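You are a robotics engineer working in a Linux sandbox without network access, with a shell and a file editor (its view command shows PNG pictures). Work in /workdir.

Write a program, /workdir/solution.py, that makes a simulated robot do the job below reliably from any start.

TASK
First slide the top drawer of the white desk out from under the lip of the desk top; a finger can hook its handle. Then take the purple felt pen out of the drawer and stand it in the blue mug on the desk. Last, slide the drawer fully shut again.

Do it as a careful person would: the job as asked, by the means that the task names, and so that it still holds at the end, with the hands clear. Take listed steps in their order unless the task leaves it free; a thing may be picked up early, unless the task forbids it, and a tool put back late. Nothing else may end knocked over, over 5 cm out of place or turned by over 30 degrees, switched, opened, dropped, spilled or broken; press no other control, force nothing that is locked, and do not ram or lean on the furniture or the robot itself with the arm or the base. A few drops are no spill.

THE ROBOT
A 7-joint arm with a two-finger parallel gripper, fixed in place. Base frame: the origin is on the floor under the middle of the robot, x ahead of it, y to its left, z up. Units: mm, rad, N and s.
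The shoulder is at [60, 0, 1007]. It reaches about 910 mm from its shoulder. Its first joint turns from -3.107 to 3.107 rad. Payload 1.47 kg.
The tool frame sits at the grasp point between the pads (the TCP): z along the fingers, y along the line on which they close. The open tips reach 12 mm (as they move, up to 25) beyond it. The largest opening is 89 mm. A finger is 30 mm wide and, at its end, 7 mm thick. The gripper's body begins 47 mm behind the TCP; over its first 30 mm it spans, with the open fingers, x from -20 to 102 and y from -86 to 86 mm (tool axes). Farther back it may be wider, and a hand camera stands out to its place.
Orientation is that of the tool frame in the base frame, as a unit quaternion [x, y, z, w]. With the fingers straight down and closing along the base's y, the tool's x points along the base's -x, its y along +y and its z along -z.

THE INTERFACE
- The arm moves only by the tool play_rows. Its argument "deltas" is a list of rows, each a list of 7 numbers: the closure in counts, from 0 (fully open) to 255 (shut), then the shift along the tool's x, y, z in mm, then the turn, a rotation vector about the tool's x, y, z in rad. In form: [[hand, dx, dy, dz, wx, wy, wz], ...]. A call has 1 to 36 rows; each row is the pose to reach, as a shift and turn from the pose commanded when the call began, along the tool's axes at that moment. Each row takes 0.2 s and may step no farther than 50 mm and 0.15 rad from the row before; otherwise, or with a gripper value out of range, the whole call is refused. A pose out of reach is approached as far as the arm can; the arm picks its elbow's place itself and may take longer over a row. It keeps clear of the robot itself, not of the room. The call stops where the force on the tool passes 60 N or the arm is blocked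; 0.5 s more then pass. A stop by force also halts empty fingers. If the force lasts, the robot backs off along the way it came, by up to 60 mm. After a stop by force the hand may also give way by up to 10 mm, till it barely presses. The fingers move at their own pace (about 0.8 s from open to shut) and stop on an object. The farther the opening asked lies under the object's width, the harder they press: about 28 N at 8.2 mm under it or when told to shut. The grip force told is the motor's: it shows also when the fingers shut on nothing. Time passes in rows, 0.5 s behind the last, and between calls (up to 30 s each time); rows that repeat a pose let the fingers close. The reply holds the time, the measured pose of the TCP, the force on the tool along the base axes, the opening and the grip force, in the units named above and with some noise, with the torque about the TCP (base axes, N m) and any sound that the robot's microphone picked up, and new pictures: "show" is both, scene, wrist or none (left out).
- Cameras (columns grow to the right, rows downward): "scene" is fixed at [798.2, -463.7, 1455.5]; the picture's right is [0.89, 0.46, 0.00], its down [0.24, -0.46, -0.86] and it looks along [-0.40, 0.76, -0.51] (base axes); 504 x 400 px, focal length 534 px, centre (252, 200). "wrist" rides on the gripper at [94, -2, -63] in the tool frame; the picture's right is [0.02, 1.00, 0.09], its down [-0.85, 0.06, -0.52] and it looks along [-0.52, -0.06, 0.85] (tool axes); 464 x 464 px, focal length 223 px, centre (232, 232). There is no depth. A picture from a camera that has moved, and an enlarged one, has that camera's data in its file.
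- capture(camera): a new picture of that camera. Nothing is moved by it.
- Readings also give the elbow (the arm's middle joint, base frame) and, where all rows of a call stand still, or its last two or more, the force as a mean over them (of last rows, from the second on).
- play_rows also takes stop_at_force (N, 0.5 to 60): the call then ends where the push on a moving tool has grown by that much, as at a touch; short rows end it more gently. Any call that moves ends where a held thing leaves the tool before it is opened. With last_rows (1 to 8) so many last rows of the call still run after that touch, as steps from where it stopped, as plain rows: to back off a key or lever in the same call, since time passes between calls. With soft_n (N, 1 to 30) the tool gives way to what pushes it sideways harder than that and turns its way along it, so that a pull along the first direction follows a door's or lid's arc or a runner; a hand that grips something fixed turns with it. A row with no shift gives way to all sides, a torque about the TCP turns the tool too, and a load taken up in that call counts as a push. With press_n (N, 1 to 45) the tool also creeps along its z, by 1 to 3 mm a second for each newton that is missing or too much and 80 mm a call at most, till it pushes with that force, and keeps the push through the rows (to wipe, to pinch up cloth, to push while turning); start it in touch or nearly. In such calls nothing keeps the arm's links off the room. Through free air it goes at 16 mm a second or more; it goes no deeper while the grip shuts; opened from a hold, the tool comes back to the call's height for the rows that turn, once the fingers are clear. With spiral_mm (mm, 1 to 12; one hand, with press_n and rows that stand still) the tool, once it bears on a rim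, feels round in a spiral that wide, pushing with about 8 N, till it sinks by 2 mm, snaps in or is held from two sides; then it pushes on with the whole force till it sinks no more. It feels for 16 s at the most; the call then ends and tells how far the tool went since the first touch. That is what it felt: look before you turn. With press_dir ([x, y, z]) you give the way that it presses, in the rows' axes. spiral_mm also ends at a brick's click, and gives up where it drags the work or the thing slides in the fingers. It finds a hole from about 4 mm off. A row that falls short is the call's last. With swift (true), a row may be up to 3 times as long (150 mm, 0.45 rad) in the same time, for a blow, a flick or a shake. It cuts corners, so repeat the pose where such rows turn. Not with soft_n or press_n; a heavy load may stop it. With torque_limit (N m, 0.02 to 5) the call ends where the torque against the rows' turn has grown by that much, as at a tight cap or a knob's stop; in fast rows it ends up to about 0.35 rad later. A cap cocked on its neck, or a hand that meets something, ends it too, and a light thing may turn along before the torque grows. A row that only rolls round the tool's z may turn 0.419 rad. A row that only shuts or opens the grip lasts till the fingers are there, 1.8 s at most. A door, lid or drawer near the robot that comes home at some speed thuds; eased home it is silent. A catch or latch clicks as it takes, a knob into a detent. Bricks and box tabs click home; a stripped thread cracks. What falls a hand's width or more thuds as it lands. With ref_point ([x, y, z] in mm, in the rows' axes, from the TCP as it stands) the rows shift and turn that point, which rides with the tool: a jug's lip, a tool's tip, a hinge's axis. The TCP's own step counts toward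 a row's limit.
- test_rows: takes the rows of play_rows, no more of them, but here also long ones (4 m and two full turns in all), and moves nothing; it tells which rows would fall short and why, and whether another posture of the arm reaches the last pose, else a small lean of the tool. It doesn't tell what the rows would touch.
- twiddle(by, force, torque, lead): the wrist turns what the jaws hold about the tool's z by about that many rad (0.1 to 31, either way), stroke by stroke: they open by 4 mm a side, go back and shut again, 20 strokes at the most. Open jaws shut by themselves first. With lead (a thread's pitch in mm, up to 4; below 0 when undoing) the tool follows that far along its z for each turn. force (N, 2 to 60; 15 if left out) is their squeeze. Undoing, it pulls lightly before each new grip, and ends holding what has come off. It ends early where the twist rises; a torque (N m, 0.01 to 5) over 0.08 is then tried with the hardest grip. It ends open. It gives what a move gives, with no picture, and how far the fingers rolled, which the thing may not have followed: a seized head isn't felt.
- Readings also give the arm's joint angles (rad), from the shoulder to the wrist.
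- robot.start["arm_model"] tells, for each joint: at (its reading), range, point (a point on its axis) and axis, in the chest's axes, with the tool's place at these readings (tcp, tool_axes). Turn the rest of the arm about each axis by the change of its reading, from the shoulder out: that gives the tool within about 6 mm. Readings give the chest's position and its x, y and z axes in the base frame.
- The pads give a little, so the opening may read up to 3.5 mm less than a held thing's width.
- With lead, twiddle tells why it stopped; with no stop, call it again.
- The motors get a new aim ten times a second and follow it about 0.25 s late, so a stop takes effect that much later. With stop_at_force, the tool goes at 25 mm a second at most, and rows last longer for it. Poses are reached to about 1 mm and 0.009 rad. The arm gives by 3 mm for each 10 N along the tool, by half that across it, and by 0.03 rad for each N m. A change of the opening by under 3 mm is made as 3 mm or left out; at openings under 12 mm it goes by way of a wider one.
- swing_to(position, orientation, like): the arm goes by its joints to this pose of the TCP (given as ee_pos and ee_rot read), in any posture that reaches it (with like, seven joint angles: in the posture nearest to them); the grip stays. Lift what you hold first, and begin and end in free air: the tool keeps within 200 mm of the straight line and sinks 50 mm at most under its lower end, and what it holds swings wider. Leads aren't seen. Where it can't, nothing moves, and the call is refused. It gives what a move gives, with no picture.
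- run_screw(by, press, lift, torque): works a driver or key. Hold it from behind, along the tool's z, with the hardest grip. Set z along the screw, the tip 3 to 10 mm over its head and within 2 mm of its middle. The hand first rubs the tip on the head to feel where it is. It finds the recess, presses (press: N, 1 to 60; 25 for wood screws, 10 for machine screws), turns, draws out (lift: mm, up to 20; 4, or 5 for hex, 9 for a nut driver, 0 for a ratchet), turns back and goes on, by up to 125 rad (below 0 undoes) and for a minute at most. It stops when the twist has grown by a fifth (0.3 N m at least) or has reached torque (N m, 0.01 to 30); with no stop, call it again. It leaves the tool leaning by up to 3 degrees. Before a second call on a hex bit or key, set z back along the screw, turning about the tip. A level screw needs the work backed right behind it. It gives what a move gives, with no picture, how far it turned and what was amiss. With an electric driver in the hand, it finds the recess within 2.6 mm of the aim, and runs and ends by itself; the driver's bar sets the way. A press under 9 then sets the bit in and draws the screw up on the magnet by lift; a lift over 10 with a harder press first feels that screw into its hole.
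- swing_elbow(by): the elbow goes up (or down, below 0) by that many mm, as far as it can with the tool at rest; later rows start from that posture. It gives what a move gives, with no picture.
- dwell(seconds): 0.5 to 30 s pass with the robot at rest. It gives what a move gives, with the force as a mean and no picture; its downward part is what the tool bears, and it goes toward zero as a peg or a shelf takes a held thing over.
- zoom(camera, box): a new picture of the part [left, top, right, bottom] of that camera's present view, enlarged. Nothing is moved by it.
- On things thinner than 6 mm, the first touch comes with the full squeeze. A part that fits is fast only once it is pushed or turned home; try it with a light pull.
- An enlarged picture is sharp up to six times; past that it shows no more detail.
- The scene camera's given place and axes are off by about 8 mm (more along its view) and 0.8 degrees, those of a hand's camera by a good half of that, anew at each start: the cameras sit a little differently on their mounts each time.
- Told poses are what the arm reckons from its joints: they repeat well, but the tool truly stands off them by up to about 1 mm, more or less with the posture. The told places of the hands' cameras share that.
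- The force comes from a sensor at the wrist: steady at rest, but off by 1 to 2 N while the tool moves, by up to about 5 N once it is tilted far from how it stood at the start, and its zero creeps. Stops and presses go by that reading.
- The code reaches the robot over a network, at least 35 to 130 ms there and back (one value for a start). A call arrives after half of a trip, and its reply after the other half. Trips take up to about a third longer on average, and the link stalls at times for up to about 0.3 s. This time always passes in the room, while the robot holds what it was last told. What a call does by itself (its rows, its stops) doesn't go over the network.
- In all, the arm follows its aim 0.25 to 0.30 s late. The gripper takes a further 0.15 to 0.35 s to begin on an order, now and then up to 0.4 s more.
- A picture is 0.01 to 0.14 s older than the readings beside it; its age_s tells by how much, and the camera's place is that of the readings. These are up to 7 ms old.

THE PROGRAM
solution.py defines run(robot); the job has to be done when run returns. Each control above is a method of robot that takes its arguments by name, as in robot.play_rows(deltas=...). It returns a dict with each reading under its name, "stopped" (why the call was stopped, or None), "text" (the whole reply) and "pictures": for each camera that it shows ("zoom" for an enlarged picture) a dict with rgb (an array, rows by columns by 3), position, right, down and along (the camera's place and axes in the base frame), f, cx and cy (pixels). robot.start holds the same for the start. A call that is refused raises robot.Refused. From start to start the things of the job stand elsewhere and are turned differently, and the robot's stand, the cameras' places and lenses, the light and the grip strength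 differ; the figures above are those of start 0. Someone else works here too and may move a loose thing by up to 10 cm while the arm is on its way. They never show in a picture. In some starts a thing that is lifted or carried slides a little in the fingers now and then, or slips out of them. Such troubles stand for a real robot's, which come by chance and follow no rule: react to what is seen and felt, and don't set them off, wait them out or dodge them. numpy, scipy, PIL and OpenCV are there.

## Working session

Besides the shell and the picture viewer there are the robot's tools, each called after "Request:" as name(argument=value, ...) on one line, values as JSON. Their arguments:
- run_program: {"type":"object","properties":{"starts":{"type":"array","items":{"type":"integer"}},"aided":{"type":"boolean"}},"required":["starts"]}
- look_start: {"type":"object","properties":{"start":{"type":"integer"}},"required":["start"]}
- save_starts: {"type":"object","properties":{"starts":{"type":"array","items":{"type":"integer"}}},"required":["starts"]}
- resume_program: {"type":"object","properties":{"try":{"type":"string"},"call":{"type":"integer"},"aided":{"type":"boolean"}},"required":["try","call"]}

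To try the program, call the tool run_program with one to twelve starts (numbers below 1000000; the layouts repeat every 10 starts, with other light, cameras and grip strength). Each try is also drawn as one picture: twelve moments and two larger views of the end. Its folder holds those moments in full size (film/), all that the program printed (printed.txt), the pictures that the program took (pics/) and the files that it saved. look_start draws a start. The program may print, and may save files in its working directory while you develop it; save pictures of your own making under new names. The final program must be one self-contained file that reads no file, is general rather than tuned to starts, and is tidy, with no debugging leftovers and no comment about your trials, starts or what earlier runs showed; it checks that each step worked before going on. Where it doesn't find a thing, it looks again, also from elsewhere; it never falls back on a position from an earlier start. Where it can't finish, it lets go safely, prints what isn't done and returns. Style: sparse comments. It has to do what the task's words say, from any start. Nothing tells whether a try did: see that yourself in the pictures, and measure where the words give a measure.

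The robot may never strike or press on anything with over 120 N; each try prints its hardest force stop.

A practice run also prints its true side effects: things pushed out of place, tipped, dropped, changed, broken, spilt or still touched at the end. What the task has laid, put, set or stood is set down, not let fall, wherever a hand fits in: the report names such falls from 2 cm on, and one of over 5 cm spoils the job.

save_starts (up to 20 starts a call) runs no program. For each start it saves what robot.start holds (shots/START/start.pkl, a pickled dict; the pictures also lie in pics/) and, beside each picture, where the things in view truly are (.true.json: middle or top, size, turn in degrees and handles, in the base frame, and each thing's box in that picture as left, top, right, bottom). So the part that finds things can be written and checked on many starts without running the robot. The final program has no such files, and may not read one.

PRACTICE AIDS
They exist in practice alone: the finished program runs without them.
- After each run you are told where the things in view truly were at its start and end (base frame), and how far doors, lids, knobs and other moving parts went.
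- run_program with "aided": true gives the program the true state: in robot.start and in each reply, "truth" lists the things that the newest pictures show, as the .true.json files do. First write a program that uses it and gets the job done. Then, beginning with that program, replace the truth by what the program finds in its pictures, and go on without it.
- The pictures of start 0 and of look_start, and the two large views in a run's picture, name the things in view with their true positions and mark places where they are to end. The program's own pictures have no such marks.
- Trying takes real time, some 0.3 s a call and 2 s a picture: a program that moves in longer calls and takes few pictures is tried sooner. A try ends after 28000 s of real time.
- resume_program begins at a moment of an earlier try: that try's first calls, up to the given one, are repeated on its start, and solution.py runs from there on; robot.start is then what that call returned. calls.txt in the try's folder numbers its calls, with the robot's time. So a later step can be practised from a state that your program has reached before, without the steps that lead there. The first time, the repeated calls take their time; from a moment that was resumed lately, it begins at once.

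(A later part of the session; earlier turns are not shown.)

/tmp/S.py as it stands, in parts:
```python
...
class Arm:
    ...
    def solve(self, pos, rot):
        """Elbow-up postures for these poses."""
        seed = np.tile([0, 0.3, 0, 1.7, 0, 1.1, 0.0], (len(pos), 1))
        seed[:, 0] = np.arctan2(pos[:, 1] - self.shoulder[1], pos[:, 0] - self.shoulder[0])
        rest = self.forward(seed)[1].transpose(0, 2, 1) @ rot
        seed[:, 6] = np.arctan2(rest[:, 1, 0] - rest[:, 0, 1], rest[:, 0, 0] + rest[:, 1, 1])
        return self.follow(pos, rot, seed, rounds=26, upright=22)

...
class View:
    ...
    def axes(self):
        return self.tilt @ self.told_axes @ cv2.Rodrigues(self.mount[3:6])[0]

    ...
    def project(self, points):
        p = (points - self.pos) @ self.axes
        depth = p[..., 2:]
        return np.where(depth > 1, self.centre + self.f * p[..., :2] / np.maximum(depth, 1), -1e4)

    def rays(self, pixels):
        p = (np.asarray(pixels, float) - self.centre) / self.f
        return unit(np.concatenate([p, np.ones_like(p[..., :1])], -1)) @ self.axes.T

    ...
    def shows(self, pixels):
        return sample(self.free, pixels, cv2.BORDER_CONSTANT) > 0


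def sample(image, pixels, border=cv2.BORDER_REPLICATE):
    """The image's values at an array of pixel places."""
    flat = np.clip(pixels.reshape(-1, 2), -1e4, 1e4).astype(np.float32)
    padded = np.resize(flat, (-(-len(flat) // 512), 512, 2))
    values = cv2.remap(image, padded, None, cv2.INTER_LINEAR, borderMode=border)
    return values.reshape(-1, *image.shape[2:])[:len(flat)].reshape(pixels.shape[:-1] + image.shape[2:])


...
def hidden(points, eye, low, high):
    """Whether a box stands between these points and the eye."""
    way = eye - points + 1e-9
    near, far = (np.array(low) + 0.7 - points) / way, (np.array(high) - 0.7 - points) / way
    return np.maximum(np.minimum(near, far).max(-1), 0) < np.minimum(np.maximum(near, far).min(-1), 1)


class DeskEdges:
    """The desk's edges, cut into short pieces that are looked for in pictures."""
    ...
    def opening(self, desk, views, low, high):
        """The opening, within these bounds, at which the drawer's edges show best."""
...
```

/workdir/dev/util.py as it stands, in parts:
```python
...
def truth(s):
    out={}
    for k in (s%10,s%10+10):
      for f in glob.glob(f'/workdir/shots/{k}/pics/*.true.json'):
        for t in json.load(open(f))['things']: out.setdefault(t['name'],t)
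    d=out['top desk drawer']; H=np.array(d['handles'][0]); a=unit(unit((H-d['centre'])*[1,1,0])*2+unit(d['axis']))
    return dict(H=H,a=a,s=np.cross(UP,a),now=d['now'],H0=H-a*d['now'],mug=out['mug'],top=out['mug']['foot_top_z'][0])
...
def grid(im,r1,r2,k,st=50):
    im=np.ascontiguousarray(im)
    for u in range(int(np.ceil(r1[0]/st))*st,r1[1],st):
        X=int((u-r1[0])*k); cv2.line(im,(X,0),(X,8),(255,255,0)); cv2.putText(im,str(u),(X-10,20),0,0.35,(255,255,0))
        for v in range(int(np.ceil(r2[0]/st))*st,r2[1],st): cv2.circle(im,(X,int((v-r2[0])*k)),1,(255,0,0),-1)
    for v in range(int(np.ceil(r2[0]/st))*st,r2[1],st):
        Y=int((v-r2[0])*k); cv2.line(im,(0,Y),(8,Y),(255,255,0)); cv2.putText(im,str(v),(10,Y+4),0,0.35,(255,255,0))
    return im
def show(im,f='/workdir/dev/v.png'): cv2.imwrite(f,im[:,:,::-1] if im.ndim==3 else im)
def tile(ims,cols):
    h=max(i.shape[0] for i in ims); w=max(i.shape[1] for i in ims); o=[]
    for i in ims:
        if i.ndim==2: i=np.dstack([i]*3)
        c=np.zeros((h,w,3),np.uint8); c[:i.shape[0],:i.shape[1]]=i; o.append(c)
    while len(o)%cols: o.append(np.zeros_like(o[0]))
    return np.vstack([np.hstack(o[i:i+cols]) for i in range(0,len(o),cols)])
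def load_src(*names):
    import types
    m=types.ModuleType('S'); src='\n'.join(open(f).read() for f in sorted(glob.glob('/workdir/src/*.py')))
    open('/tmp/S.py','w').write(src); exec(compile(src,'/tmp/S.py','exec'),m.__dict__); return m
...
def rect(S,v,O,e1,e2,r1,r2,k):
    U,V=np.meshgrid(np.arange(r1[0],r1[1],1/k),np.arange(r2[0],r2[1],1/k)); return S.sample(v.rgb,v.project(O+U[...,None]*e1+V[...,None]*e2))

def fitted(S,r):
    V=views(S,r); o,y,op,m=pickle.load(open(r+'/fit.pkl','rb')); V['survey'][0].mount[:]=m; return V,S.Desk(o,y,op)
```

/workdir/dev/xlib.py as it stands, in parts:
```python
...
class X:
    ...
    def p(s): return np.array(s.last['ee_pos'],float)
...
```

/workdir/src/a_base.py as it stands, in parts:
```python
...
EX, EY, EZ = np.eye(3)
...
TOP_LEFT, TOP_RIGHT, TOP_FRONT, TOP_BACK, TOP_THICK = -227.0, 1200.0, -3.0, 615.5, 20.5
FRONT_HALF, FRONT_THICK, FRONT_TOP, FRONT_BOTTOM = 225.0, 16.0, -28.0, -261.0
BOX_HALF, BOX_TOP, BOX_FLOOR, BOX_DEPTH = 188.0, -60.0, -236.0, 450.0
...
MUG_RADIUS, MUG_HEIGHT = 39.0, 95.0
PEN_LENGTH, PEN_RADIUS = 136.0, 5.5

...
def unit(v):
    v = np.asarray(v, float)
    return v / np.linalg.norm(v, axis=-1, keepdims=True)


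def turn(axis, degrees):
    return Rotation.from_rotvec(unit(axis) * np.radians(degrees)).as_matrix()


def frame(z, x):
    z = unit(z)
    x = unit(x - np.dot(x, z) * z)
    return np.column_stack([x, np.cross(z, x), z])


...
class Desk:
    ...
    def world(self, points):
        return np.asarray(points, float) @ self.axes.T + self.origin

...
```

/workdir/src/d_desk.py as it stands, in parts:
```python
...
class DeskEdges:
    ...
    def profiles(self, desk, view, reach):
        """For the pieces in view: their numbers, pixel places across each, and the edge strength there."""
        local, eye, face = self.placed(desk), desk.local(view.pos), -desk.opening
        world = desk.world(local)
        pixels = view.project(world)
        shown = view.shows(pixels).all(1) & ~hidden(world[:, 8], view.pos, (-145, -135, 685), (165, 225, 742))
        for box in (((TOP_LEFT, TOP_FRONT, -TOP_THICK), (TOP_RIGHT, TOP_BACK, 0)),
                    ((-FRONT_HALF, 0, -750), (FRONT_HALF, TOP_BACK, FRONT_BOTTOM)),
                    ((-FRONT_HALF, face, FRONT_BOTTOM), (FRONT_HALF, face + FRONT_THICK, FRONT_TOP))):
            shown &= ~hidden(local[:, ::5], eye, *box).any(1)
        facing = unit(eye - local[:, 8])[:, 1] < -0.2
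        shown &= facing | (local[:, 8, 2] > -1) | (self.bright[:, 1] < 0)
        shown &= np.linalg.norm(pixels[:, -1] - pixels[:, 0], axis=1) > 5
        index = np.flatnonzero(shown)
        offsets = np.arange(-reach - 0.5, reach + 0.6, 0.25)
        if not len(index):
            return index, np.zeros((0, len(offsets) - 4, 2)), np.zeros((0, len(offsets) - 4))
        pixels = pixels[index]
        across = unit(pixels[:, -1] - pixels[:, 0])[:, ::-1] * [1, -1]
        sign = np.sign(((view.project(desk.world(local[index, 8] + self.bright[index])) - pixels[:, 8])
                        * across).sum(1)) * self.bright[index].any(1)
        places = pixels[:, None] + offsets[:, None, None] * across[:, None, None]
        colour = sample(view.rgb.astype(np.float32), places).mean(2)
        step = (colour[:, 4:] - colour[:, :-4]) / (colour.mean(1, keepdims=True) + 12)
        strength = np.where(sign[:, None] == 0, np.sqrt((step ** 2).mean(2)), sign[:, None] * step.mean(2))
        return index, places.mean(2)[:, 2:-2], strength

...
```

View /workdir/dev/v.png

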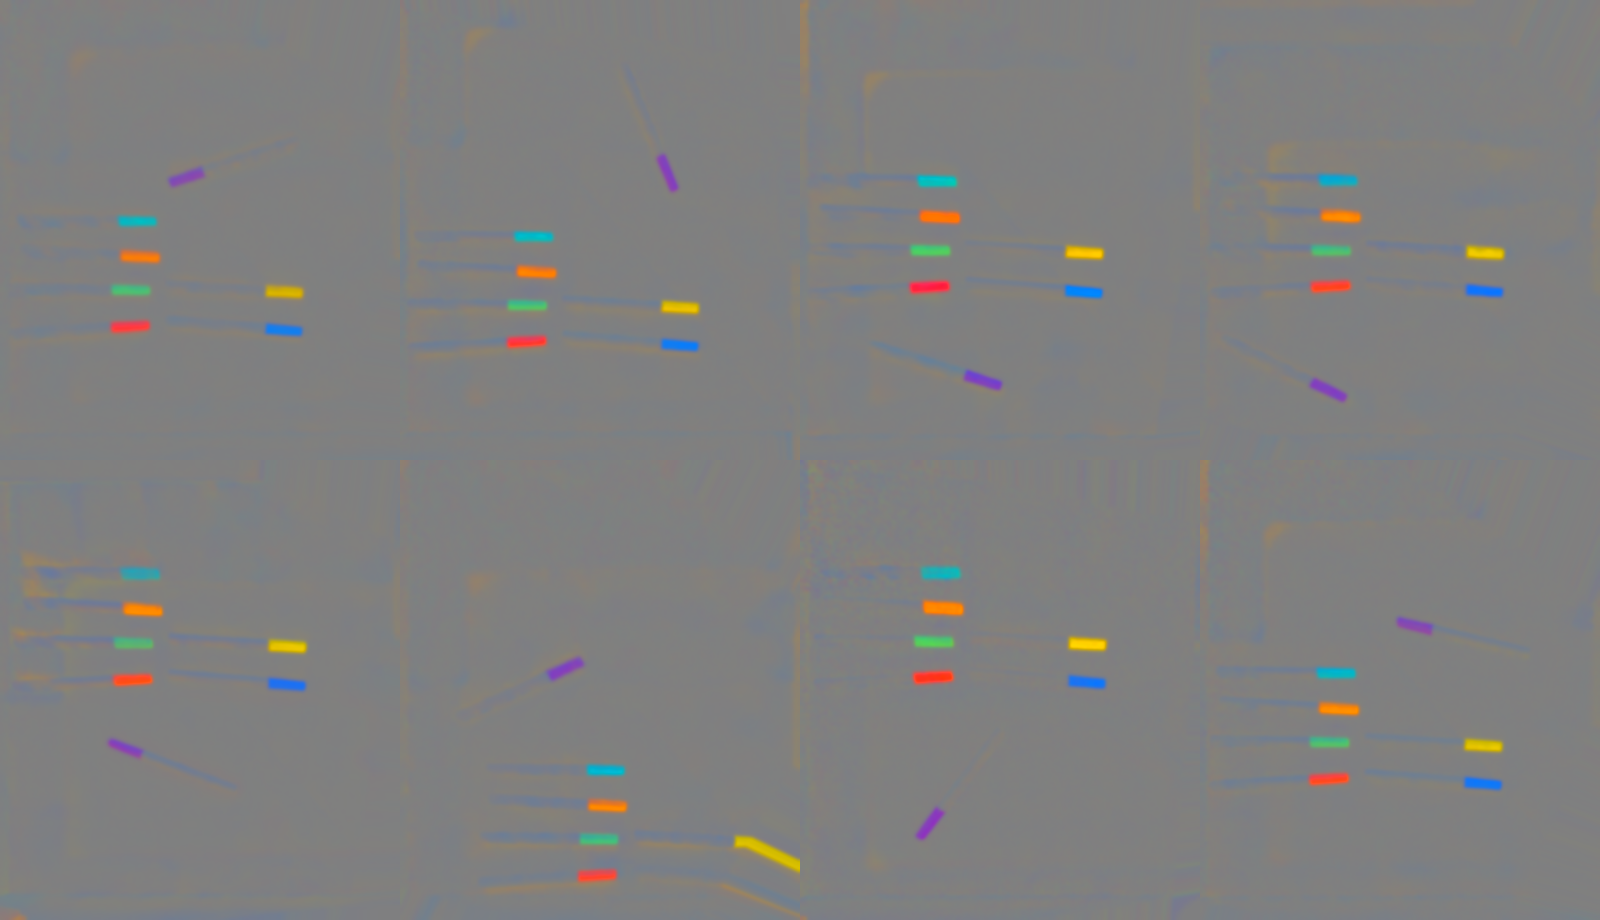

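```bash
cd /workdir && cat > src/e_things.py <<'E'
# ---------------------------------------------------------------- finding the pens and the mug

class Pen:
    """A lying pen: its capped end, and the way from there to its tail."""

    def __init__(self, head, axis, purple):
        self.head, self.axis, self.purple = head, axis, purple

    def points(self, count=15):
        return self.head + np.linspace(0, PEN_LENGTH, count)[:, None] * self.axis


def in_sight(view, desk, points):
    local, eye, face = desk.local(points), desk.local(view.pos), -desk.opening
    shown = view.shows(view.project(points))
    for box in (((TOP_LEFT, TOP_FRONT, -TOP_THICK), (TOP_RIGHT, TOP_BACK, 0)),
                ((-FRONT_HALF, face, FRONT_BOTTOM), (FRONT_HALF, face + FRONT_THICK, FRONT_TOP)),
                ((-BOX_HALF - 16, face, FRONT_BOTTOM), (-BOX_HALF, TOP_BACK, BOX_TOP)),
                ((BOX_HALF, face, FRONT_BOTTOM), (BOX_HALF + 16, TOP_BACK, BOX_TOP))):
        shown &= ~hidden(local, eye, *box)
    return shown


def tint(rgb):
    """Strength and hue (degrees) of each pixel's colour against its surroundings."""
    light = np.log(cv2.GaussianBlur(rgb.astype(np.float32), (0, 0), 1.3) + 6)
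    colour = light[..., [0, 2]] - light[..., 1:2]
    around = cv2.resize(ndimage.median_filter(colour[2::5, 2::5], (13, 13, 1)), colour.shape[1::-1])
    red, blue = cv2.split(colour - around)
    return np.sqrt(red ** 2 + blue ** 2 - red * blue), np.degrees(np.arctan2(blue, red))


def is_purple(hue):
    return (hue > 36) & (hue < 90)


def coloured_spots(rgb, valid, least):
    """For each coloured spot: its pixels, whether it is purple, and whether all of it shows."""
    strength, hue = tint(rgb)
    strength = strength * valid
    border = cv2.dilate(np.pad(~valid, 1, constant_values=True).astype(np.uint8), np.ones((5, 5)))[1:-1, 1:-1]
    spots = []
    for purple in (True, False):
        labels, _ = ndimage.label((strength > (0.08 if purple else 0.16)) & (is_purple(hue) == purple))
        for number, box in enumerate(ndimage.find_objects(labels), 1):
            inside = labels[box] == number
            peak = np.percentile(strength[box][inside], 85)
            inside &= strength[box] > peak / 2
            if inside.sum() >= least and peak > 0.15:
                pixels = (np.argwhere(inside) + [box[0].start, box[1].start])[:, ::-1]
                spots.append((pixels, purple, not border[box][inside].any()))
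    return spots


def barrel_line(shade, middle, along):
    """From a cap's middle, the way along which a barrel shows best, and how well."""
    best = (0.0, along)
    for sign, angle in itertools.product((1, -1), np.arange(-9, 9.1, 0.5)):
        way = sign * turn(EZ, angle)[:2, :2] @ along
        places = middle + np.arange(26, 114, 2)[:, None, None] * way + np.arange(-10, 11)[:, None] * way[::-1] * [1, -1]
        strip = sample(shade, places)
        left, barrel, right = strip[:, 2:5].mean(1), strip[:, 7:14].mean(1), strip[:, 16:19].mean(1)
        ridge = np.clip(barrel - (left + right) / 2 - 0.3 * abs(left - right), -0.05, 0.3)
        best = max(best, (np.nan_to_num(ridge).mean(), way), key=lambda item: item[0])
    return best[::-1]


def lying_pens(view, desk, low, high, level):
    """The pens that lie on a level part of the desk or drawer, given in the desk's frame."""
    x, y = np.meshgrid(np.arange(low[0], high[0]), np.arange(low[1], high[1]))
    plane = desk.world(np.dstack([x, y, np.full(x.shape, level + PEN_RADIUS)]))
    valid, pixels = in_sight(view, desk, plane), view.project(plane)
    shade = np.where(valid, sample(view.shade, pixels), np.nan)
    pens = []
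    for spot, purple, whole in coloured_spots(sample(view.rgb, pixels), valid, 150):
        spread, ways = np.linalg.eigh(np.cov(spot.T))
        width, length = np.sqrt(12 * spread)
        if not (6 < width < 19 and 25 < length < 55) or (purple and not whole):
            continue
        way, contrast = barrel_line(shade, spot.mean(0), ways[:, 1])
        if contrast > 0.004:
            head = np.r_[low + spot.mean(0) - CAP_LENGTH / 2 * way, level + PEN_RADIUS]
            pens.append(Pen(desk.world(head), desk.axes[:, :2] @ way, purple))
    return pens


def purple_rays(view):
    return [view.rays(spot.mean(0)) for spot, purple, _ in coloured_spots(view.rgb, view.free > 0, 30) if purple]


class MugSight:
    """How well a picture agrees with the mug standing at given places."""

    def __init__(self, view, desk):
        self.view = view
        light = np.log(cv2.GaussianBlur(view.rgb.astype(np.float32), (0, 0), 0.7) + 8)
        blue = light[..., 2] - 0.7 * light[..., 0] - 0.3 * light[..., 1]
        top = view.project(desk.world(grid_points((TOP_LEFT, 0), (500, TOP_BACK), 15)))
        white = sample(blue, top)[view.shows(top)]
        blue -= np.median(white if len(white) > 20 else blue)
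        self.blue = np.where(view.free, np.clip((blue - 0.1) / 0.25, 0, 1), np.nan).astype(np.float32)

    def blueness(self, points):
        pixels = self.view.project(points)
        values = sample(self.blue, pixels)
        seen = self.view.shows(pixels) & np.isfinite(values)
        return np.where(seen, values, 0).sum(1) / (seen.sum(1) + 0.1 * seen.shape[1])

    def ring(self, places, radius, heights, angles):
        """Points round each place; angle 0 faces the camera."""
        front = unit((self.view.pos - places) * [1, 1, 0] + 1e-6)[:, None]
        height, angle = np.array(list(itertools.product(heights, np.radians(angles)))).T[..., None]
        return places[:, None] + radius * (np.cos(angle) * front + np.sin(angle) * np.cross(EZ, front)) + height * EZ

    def wall(self, places):
        """Near 1 where a blue wall shows with no blue in its mouth or round it."""
        heights, near = np.linspace(6, MUG_HEIGHT - 6, 5), np.linspace(-65, 65, 7)
        wall = self.blueness(self.ring(places, MUG_RADIUS - 1, heights, near))
        mouth = self.blueness(self.ring(places, MUG_RADIUS - 7, [MUG_HEIGHT], range(0, 360, 30)))
        around = self.blueness(np.concatenate([self.ring(places, MUG_RADIUS + 5, heights, (-80, 80)),
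                                               self.ring(places, MUG_RADIUS + 5, [0], near)], 1))
        return wall - mouth - 0.7 * around

    def rim(self, places):
        """Near 1 where a round edge shows all along the rim."""
        def shade(radius, twist):
            pixels = self.view.project(self.ring(places, radius, [MUG_HEIGHT], np.arange(0, 360, 10) + twist))
            return np.where(self.view.shows(pixels), sample(self.view.shade, pixels), np.nan)

        lip = shade(MUG_RADIUS - 3, 0)
        across = np.maximum(lip - shade(MUG_RADIUS, 0), 0) + np.maximum(lip - shade(MUG_RADIUS - 6.5, 0), 0)
        along = abs(shade(MUG_RADIUS - 1.5, 3) - shade(MUG_RADIUS - 1.5, -3))
        edge = (across - along) / (across + along + 0.1)
        return np.nansum(edge, 1) / (np.isfinite(edge).sum(1) + 4)


def grid_points(low, high, step):
    x, y = np.meshgrid(np.arange(low[0], high[0] + 0.1, step), np.arange(low[1], high[1] + 0.1, step))
    return np.column_stack([x.ravel(), y.ravel(), np.zeros(x.size)])


def best_place(score, centre, reach, step):
    places = centre + grid_points((-reach, -reach), (reach, reach), step)
    scores = score(places)
    return places[np.argmax(scores)], scores.max()


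def find_mug(views, desk):
    """The middle of the mug's foot, or None."""
    sights = [MugSight(view, desk) for view in views]

    def wall(places):
        return sum(sight.wall(places) for sight in sights)

    places = desk.world(grid_points((TOP_LEFT + 20, 15), (800, TOP_BACK - 20), 12))
    place, _ = best_place(wall, places[np.argmax(wall(places))], 14, 1)
    return place if max(sight.wall(place[None])[0] for sight in sights) > 0.45 else None
E
sed -i 's/^PEN_LENGTH, PEN_RADIUS = 136.0, 5.5/PEN_LENGTH, PEN_RADIUS, CAP_LENGTH = 136.0, 5.5, 38.0/' src/a_base.py
cd dev; cat > t_things.py <<'E'
from util import *
S=load_src(); ims=[]; np.set_printoptions(suppress=True,linewidth=220)
OP={0:331.7,1:350,2:304.6,3:235,4:250.7,6:269.6,7:356.5,9:314.5}
for s in range(10):
    V,D=fitted(S,f'/workdir/runs/011_start{s}'); t=time.time()
    m=S.find_mug(V['survey']+V['near'],D); tm=truth(s)['mug']
    print(s,'mug',m.round(),(np.array(tm['centre'])-m).round(),tm['size'],round(time.time()-t,1))
    o=[]
    for v in V['near']+V.get('mug',[])+V['scene']:
        M=S.MugSight(v,D); p=S.find_mug([v],D); r,sc=S.best_place(M.rim,m,8,1)
        P=m+S.grid_points((-100,-100),(100,100),2); P=P[np.linalg.norm(P-m,axis=1)>12]
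        o.append(f"{'-' if p is None else round(np.linalg.norm(p-m))}/{M.wall((m if p is None else p)[None])[0]:.2f} rim {np.linalg.norm(r-m):.0f}/{sc:.2f}/{M.rim(P).max():.2f}")
    print('   ',*o,sep=' | ')
    if s in OP:
        print('    opening',[round(S.DeskEdges().opening(D,[v],0,380)-OP[s],1) for v in V['drawer'][::2]])
        D.opening=OP[s]
        for v in V['drawer']:
            t=time.time(); pens=S.lying_pens(v,D,(-195,-OP[s]+20),(195,-OP[s]+460),-236)
            print('    pens',len(pens),[(D.local(p.head).round(1)[:2].tolist(),round(np.degrees(np.arctan2(*(p.axis@D.axes)[1::-1])),1).item()) for p in pens if p.purple],[int(np.sign(p.axis@D.right)) for p in pens if not p.purple],round(time.time()-t,2))
E
python t_things.py
```

```text
0 mug [723. 348. 759.] [-1. 14. 45.] [116.0, 78.0, 95.0] 0.3
    | 2/0.57 rim 6/0.59/0.25 | -/0.00 rim 11/0.00/0.39 | 1/0.79 rim 6/0.51/0.26 | -/0.04 rim 5/0.58/0.37 | -/0.25 rim 4/0.61/0.23 | 11/0.70 rim 11/0.40/0.35
    opening [np.float64(-16.2), np.float64(-15.2)]
    pens 7 [([-31.4, -54.7], 19.1)] [-1, -1, -1, -1, -1, -1] 0.16
    pens 7 [([-31.7, -54.8], 18.7)] [-1, -1, -1, -1, -1, -1] 0.16
    pens 7 [([-32.1, -56.2], 19.3)] [-1, -1, -1, -1, -1, -1] 0.17
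    pens 7 [([-31.2, -56.1], 18.6)] [-1, -1, -1, -1, -1, -1] 0.16
1 mug [665. 414. 768.] [ 6.  8. 46.] [116.0, 78.0, 95.0] 0.2
    | -/0.08 rim 7/0.61/0.29 | 4/0.69 rim 9/0.38/0.42 | 6/0.56 rim 10/0.50/0.48 | -/0.05 rim 7/0.65/0.38 | -/0.03 rim 7/0.62/0.26 | 9/0.80 rim 8/0.37/0.16
    opening [np.float64(-20.0), np.float64(-20.0)]
    pens 7 [([74.6, -79.9], 112.8)] [-1, -1, -1, -1, -1, -1] 0.17
    pens 7 [([74.5, -80.1], 112.8)] [-1, -1, -1, -1, -1, -1] 0.16
    pens 7 [([75.8, -78.1], 112.5)] [-1, -1, -1, -1, -1, -1] 0.16
    pens 7 [([75.9, -78.6], 112.2)] [-1, -1, -1, -1, -1, -1] 0.16
2 mug [669. 140. 755.] [ -2. -18.  49.] [116.0, 78.0, 95.0] 0.2
    | -/0.19 rim 3/0.50/0.26 | 3/0.84 rim 4/0.46/0.17 | 6/0.70 rim 4/0.46/0.40 | -/0.03 rim 4/0.60/0.26 | -/0.32 rim 3/0.47/0.22 | 8/0.64 rim 6/0.60/0.28
    opening [np.float64(-222.6), np.float64(-218.1)]
    pens 7 [([0.2, -229.9], 162.6)] [-1, -1, -1, -1, -1, -1] 0.15
    pens 7 [([0.3, -229.9], 162.4)] [-1, -1, -1, -1, -1, -1] 0.16
    pens 7 [([1.5, -230.8], 162.5)] [-1, -1, -1, -1, -1, -1] 0.16
    pens 7 [([1.4, -230.8], 162.3)] [-1, -1, -1, -1, -1, -1] 0.16
3 mug [295. 679. 751.] [-11. -16.  47.] [116.0, 78.0, 95.0] 0.2
    | 3/0.46 rim 3/0.60/0.23 | 11/0.75 rim 4/0.43/0.24 | 10/0.76 rim 3/0.47/0.31 | -/-0.01 rim 3/0.58/0.28 | -/0.35 rim 3/0.58/0.20 | 6/0.66 rim 6/0.41/0.24
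    opening [np.float64(-11.0), np.float64(-175.0)]
    pens 7 [([-55.2, -172.8], 154.4)] [-1, -1, -1, -1, -1, -1] 0.16
    pens 7 [([-55.0, -172.8], 154.3)] [-1, -1, -1, -1, -1, -1] 0.16
    pens 7 [([-53.9, -173.4], 154.0)] [-1, -1, -1, -1, -1, -1] 0.16
    pens 7 [([-53.9, -173.3], 153.8)] [-1, -1, -1, -1, -1, -1] 0.16
4 mug [ 843. -141.  764.] [ 1. 11. 48.] [116.0, 78.0, 95.0] 0.2
    | 2/0.57 rim 9/0.46/0.31 | 7/0.74 rim 6/0.25/0.20 | -/0.00 rim 11/0.00/0.44 | -/0.07 rim 8/0.47/0.46 | -/0.21 rim 8/0.52/0.26 | 13/0.62 rim 10/0.03/0.31
    opening [np.float64(-250.2), np.float64(-248.7)]
    pens 7 [([-92.3, -71.5], -21.1)] [-1, -1, -1, -1, -1, -1] 0.16
    pens 7 [([-92.4, -71.7], -20.8)] [-1, -1, -1, -1, -1, -1] 0.16
    pens 7 [([-90.2, -73.2], -20.3)] [-1, -1, -1, -1, -1, -1] 0.16
    pens 7 [([-90.6, -72.9], -20.9)] [-1, -1, -1, -1, -1, -1] 0.16
5 mug [765. 416. 753.] [ 14. -13.  48.] [116.0, 78.0, 95.0] 0.2
    | 4/0.70 rim 9/0.47/0.21 | 9/0.77 rim 9/0.22/0.20 | 4/0.81 rim 8/0.27/0.24 | 9/0.65 rim 2/0.48/0.15
6 mug [ 795. -425.  750.] [ 7. -7. 48.] [116.0, 78.0, 95.0] 0.2
    | -/0.18 rim 6/0.50/0.23 | 4/0.77 rim 8/0.48/0.29 | 6/0.82 rim 4/0.38/0.16 | -/-0.02 rim 8/0.52/0.26 | -/0.18 rim 8/0.52/0.28 | 20/0.76 rim 10/0.07/0.41
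    opening [np.float64(24.9), np.float64(-11.1)]
    pens 7 [([-18.4, -10.4], -156.0)] [-1, -1, -1, -1, -1, -1] 0.16
    pens 5 [([-18.0, -10.5], -156.0)] [-1, -1, -1, -1] 0.15
    pens 6 [([-16.2, -10.0], -155.9)] [-1, -1, -1, -1, -1] 0.15
    pens 6 [([-15.7, -10.2], -156.6)] [-1, -1, -1, -1, -1] 0.15
7 mug [648. 582. 769.] [ 13. -11.  47.] [116.0, 78.0, 95.0] 0.2
    | -/0.00 rim 11/0.00/0.19 | 9/0.87 rim 2/0.34/0.15 | -/0.00 rim 11/0.00/0.38 | -/0.12 rim 4/0.57/0.21 | 5/0.56 rim 4/0.61/0.21 | 19/0.76 rim 11/0.23/0.34
    opening [np.float64(-250.5), np.float64(-255.5)]
    pens 7 [([-81.5, -275.1], 53.9)] [-1, -1, -1, -1, -1, -1] 0.17
    pens 7 [([-81.5, -275.2], 53.8)] [-1, -1, -1, -1, -1, -1] 0.16
    pens 7 [([-81.0, -273.7], 53.5)] [-1, -1, -1, -1, -1, -1] 0.17
    pens 7 [([-81.1, -273.4], 52.9)] [-1, -1, -1, -1, -1, -1] 0.16
8 mug [ 814. -169.  756.] [ 7.  8. 48.] [116.0, 78.0, 95.0] 0.2
    | 1/0.81 rim 7/0.59/0.19 | 9/0.86 rim 3/0.39/0.25 | 8/0.80 rim 11/0.00/0.24 | -/0.21 rim 6/0.40/0.26
9 mug [ 573. -400.  760.] [11. -7. 48.] [116.0, 78.0, 95.0] 0.2
    | -/0.18 rim 4/0.51/0.30 | 5/0.82 rim 1/0.41/0.17 | 6/0.74 rim 5/0.52/0.19 | -/0.07 rim 5/0.59/0.40 | -/0.16 rim 5/0.52/0.28 | 28/0.78 rim 1/0.07/0.27
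    opening [np.float64(-13.5), np.float64(-221.5)]
    pens 7 [([-3.9, -15.4], -13.2)] [-1, -1, -1, -1, -1, -1] 0.15
    pens 7 [([-3.7, -15.6], -12.9)] [-1, -1, -1, -1, -1, -1] 0.15
    pens 7 [([-2.1, -16.2], -12.6)] [-1, -1, -1, -1, -1, -1] 0.15
    pens 7 [([-2.2, -16.2], -13.3)] [-1, -1, -1, -1, -1, -1] 0.15
```

```bash
cd /workdir && python - <<'E'
s=open('src/e_things.py').read()
i=s.index("def best_place")
s=s[:i]+'''def mug_near(sights, place, reach):
    """The middle of the mug's foot if it stands near this place, else None."""
    places = place + grid_points((-reach, -reach), (reach, reach), 1)
    walls = np.array([sight.wall(places) for sight in sights])
    rims = np.array([sight.rim(places) for sight in sights])
    best = np.argmax((walls + rims).sum(0))
    return places[best] if walls[:, best].max() > 0.45 or rims[:, best].max() > 0.38 else None


def find_mug(views, desk):
    sights = [MugSight(view, desk) for view in views]
    places = desk.world(grid_points((TOP_LEFT + 20, 15), (800, TOP_BACK - 20), 8))
    walls = np.array([sight.wall(places) for sight in sights])
    best = np.argmax(walls.sum(0))
    return mug_near(sights, places[best], 16) if walls[:, best].max() > 0.4 else None
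'''
open('src/e_things.py','w').write(s)
s=open('src/d_desk.py').read()
s=s.replace("shown &= facing | (local[:, 8, 2] > -1) | (self.bright[:, 1] < 0)","shown &= facing | (local[:, 8, 2] > -1) | (self.rides & (local[:, :, 2].min(1) > -50))")
open('src/d_desk.py','w').write(s)
E
cd dev; python - <<'E'
from util import *
S=load_src(); ims=[]; np.set_printoptions(suppress=True,linewidth=220)
OP={0:331.7,1:350,2:304.6,3:235,4:250.7,6:269.6,7:356.5,9:314.5}
for s in range(10):
    V,D=fitted(S,f'/workdir/runs/011_start{s}'); t=time.time()
    m=S.find_mug(V['survey']+V['near'],D); tm=truth(s)['mug']
    print(s,'mug',D.local(m).round(),np.linalg.norm((np.array(tm['centre'])-m)[:2]).round(1),[None if p is None else round(np.linalg.norm(p-m)) for p in [S.find_mug([v],D) for v in V['near']+V.get('mug',[])]],[None if p is None else round(np.linalg.norm(p-m)) for p in [S.mug_near([S.MugSight(v,D)],m,10) for v in V.get('mug',[])]])
    if s in OP: print('    opening',[float(round(S.DeskEdges().opening(D,[v],0,380)-OP[s],1)) for v in V['drawer'][::2]+V['mug']])
    ims.append(grid(rect(S,V['near'][1] if s not in(0,) else V['near'][2],D.world((0,0,0)),D.right,-D.inward,(-300,700),(-700,50),.4),(-300,700),(-700,50),.4,200))
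    ims[-1]=cv2.resize(V['scene'][0].rgb,(400,318))
show(tile(ims,4))
E
```

```text
0 mug [213.  94.   0.] 18.7 [1, None, 1, None, None] [2, 2]
    opening [-16.2, -15.2, -320.7, -329.7]
1 mug [101.  81.   0.] 18.8 [None, 0, 1, None, None] [2, 2]
    opening [-4.0, -5.0, -272.5, -348.5]
2 mug [69. 81.  0.] 19.4 [None, 1, 3, None, None] [1, 0]
    opening [-222.6, -218.1, -294.6, -302.6]
3 mug [ 44. 175.   0.] 18.7 [0, 2, 2, None, None] [0, 0]
    opening [-26.5, -175.0, -218.5, -229.5]
4 mug [224. 249.   0.] 16.7 [1, 9, None, None, None] [0, 0]
    opening [-250.2, -248.7, -225.7, -250.7]
5 mug [241. 336.   0.] 17.7 [1, 14, 12] []
6 mug [189. 319.   0.] 15.2 [None, 9, 4, None, None] [4, 3]
    opening [-0.1, -0.1, -269.6, -250.6]
7 mug [189. 266.   0.] 18.4 [None, 4, None, None, 1] [1, 1]
    opening [-250.5, -255.5, -356.5, -356.5]
8 mug [238. 327.   0.] 16.8 [1, 5, 12] []
9 mug [125.  61.   0.] 17.9 [None, 4, 1, None, None] [0, 0]
    opening [1.0, 1.0, 0.0, -311.0]
```

View /workdir/dev/v.png

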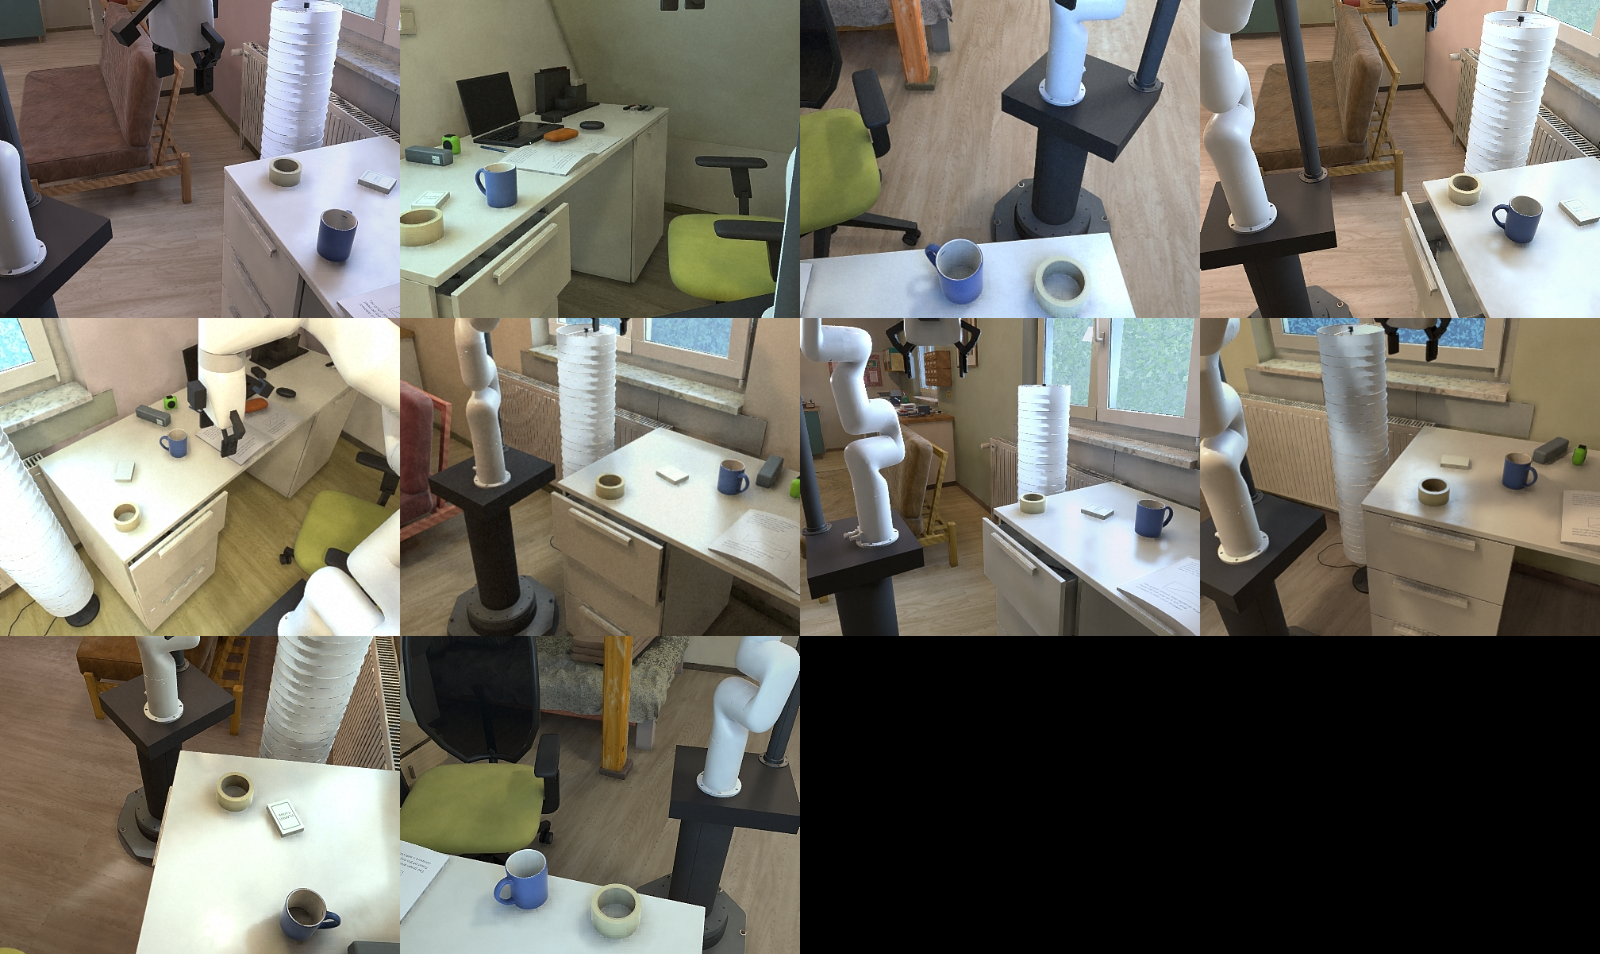

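```bash
cd /workdir; for s in 0 1 2 3 4 6 7 9; do echo "$s: $(head -1 runs/011_start$s/log.txt | cut -c1-60) | $(grep seat runs/011_start$s/log.txt | cut -c1-60) | $(tail -2 runs/011_start$s/log.txt | head -1)"; done; cd dev; python - <<'E'
from util import *
S=load_src()
def tri(obs):
    A=np.zeros((3,3)); b=np.zeros(3)
    for s,(u,v) in obs:
        V,D=fitted(S,f'/workdir/runs/011_start{s}'); c=V['scene'][0]; k=c.rgb.shape[1]/400
        o=D.local(c.pos); d=c.rays(np.array([u,v])*k)@D.axes; P=np.eye(3)-np.outer(d,d); A+=P; b+=P@o
    return np.linalg.solve(A,b).round()
print('armrest near robot',tri([(2,(72,115)),(9,(186,120)),(4,(392,235)),(1,(345,230))]))
print('backrest edge',tri([(2,(25,85)),(9,(140,85))]))
E
```

```text
0: free 330 goal 330 (1, 45, 45, -1) 0.42 11.0 [ 0.3  0.7 -0.   | seat True [115.4  -3.3 -64. ] [ 1.6 -0.4  0. ] [ 0.  -0.1 -0 | pull False [ 116.8 -319.2  -65.2] [ 26.8  23.6 -15.5] [-0.4 -0.4 -1.4]
1: free 350 goal 350 (1, 45, 45, -1) 0.62 14.0 [ 0.2  0.6 -0.   | seat True [114.6 -51.3 -64.1] [ 0.8  0.1 -0.5] [ 0.1 -0.1 -0 | pull False [ 114.5 -309.4  -64. ] [ 26.3  23.8 -13.8] [-0.4 -0.4 -1. ]
2: free 305 goal 305 (1, 45, 45, -1) 0.98 11.0 [-0.3  0.7  0.   | seat True [115.7  -4.8 -64.6] [ 1.2  0.4 -0.6] [-0.3  0.1  0 | pull False [ 115.4 -270.5  -64.2] [15.   8.7 -7.6] [-0.6 -0.2 -0.6]
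3: free 235 goal 235 (1, 45, 45, -1) 0.92 14.0 [0.5 0.7 0.  2.  | seat True [116.1 -75.1 -63.9] [ 1.3  0.5 -1. ] [-0.2 -0.2 -0 | pull False [ 115.8 -222.2  -64.5] [ 8.3  0.1 -3.7] [-0.3 -0.2 -1. ]
4: free 340 goal 250 (1, 45, 45, -1) 0.31 4.0 [-0.5  0.4 -0.    | seat True [116.  -34.8 -63.8] [ 1.4  0.1 -0.8] [-0.4 -0.  -0 | pull False [ 116.4 -239.9  -63.8] [11.8  5.1 -4.5] [-0.2 -0.1 -0.9]
6: free 270 goal 270 (1, 45, 45, -1) 0.96 14.0 [-1.2  0.6  0.   | seat True [116.9 -55.6 -64. ] [0.2 0.4 0. ] [-0.2 -0.3 -0.2] | pull False [ 116.7 -260.7  -64.2] [15.8  9.9 -7.1] [-0.4 -0.1 -0.4]
7: free 355 goal 355 (-1, 45, 45, -1) 0.31 11.0 [ 0.4  0.2 -0.  | seat True [-116.3   -4.3  -64.6] [-2.8  1.5  1. ] [0.  0.4 0 | pull False [-117.  -319.5  -64.6] [-25.9  20.4  12. ] [1.2 0.8 1.5]
9: free 315 goal 315 (1, 45, 45, -1) 1.03 11.0 [-1.1  0.8 -0.   | seat True [116.   -5.9 -64.4] [ 0.4 -0.1 -0.2] [-0.2  0.1 -0 | pull False [ 116.2 -272.4  -64.2] [10.3  1.9 -5.2] [-0.1 -0.2 -0.6]
armrest near robot [ 274. -527.  -23.]
backrest edge [ 282. -298.  205.]
```

```bash
cd /workdir/dev; python - <<'E'
from util import *
S=load_src(); ims=[]
for s in (0,1,3,4):
    V,D=fitted(S,f'/workdir/runs/011_start{s}')
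    vs=sorted(V['survey'][1:],key=lambda v:-v.axes[:,2]@unit(D.world((600,-600,-200))-v.pos))[:2]
    for v in vs:
        U,W=np.meshgrid(np.arange(-300,1300,4.),np.arange(200,-1400,-4.)); P=D.world(np.dstack([U,W,0*U-80]))
        im=grid(S.sample(v.rgb,v.project(P),cv2.BORDER_CONSTANT),(-300,1300),(-200,1400),.25,200); e=D.local(v.pos); cv2.circle(im,(int((e[0]+300)/4),int((200-e[1])/4)),4,(0,255,255),-1); ims.append(im)
show(tile(ims,4))
E
```

```text
(no output)
```

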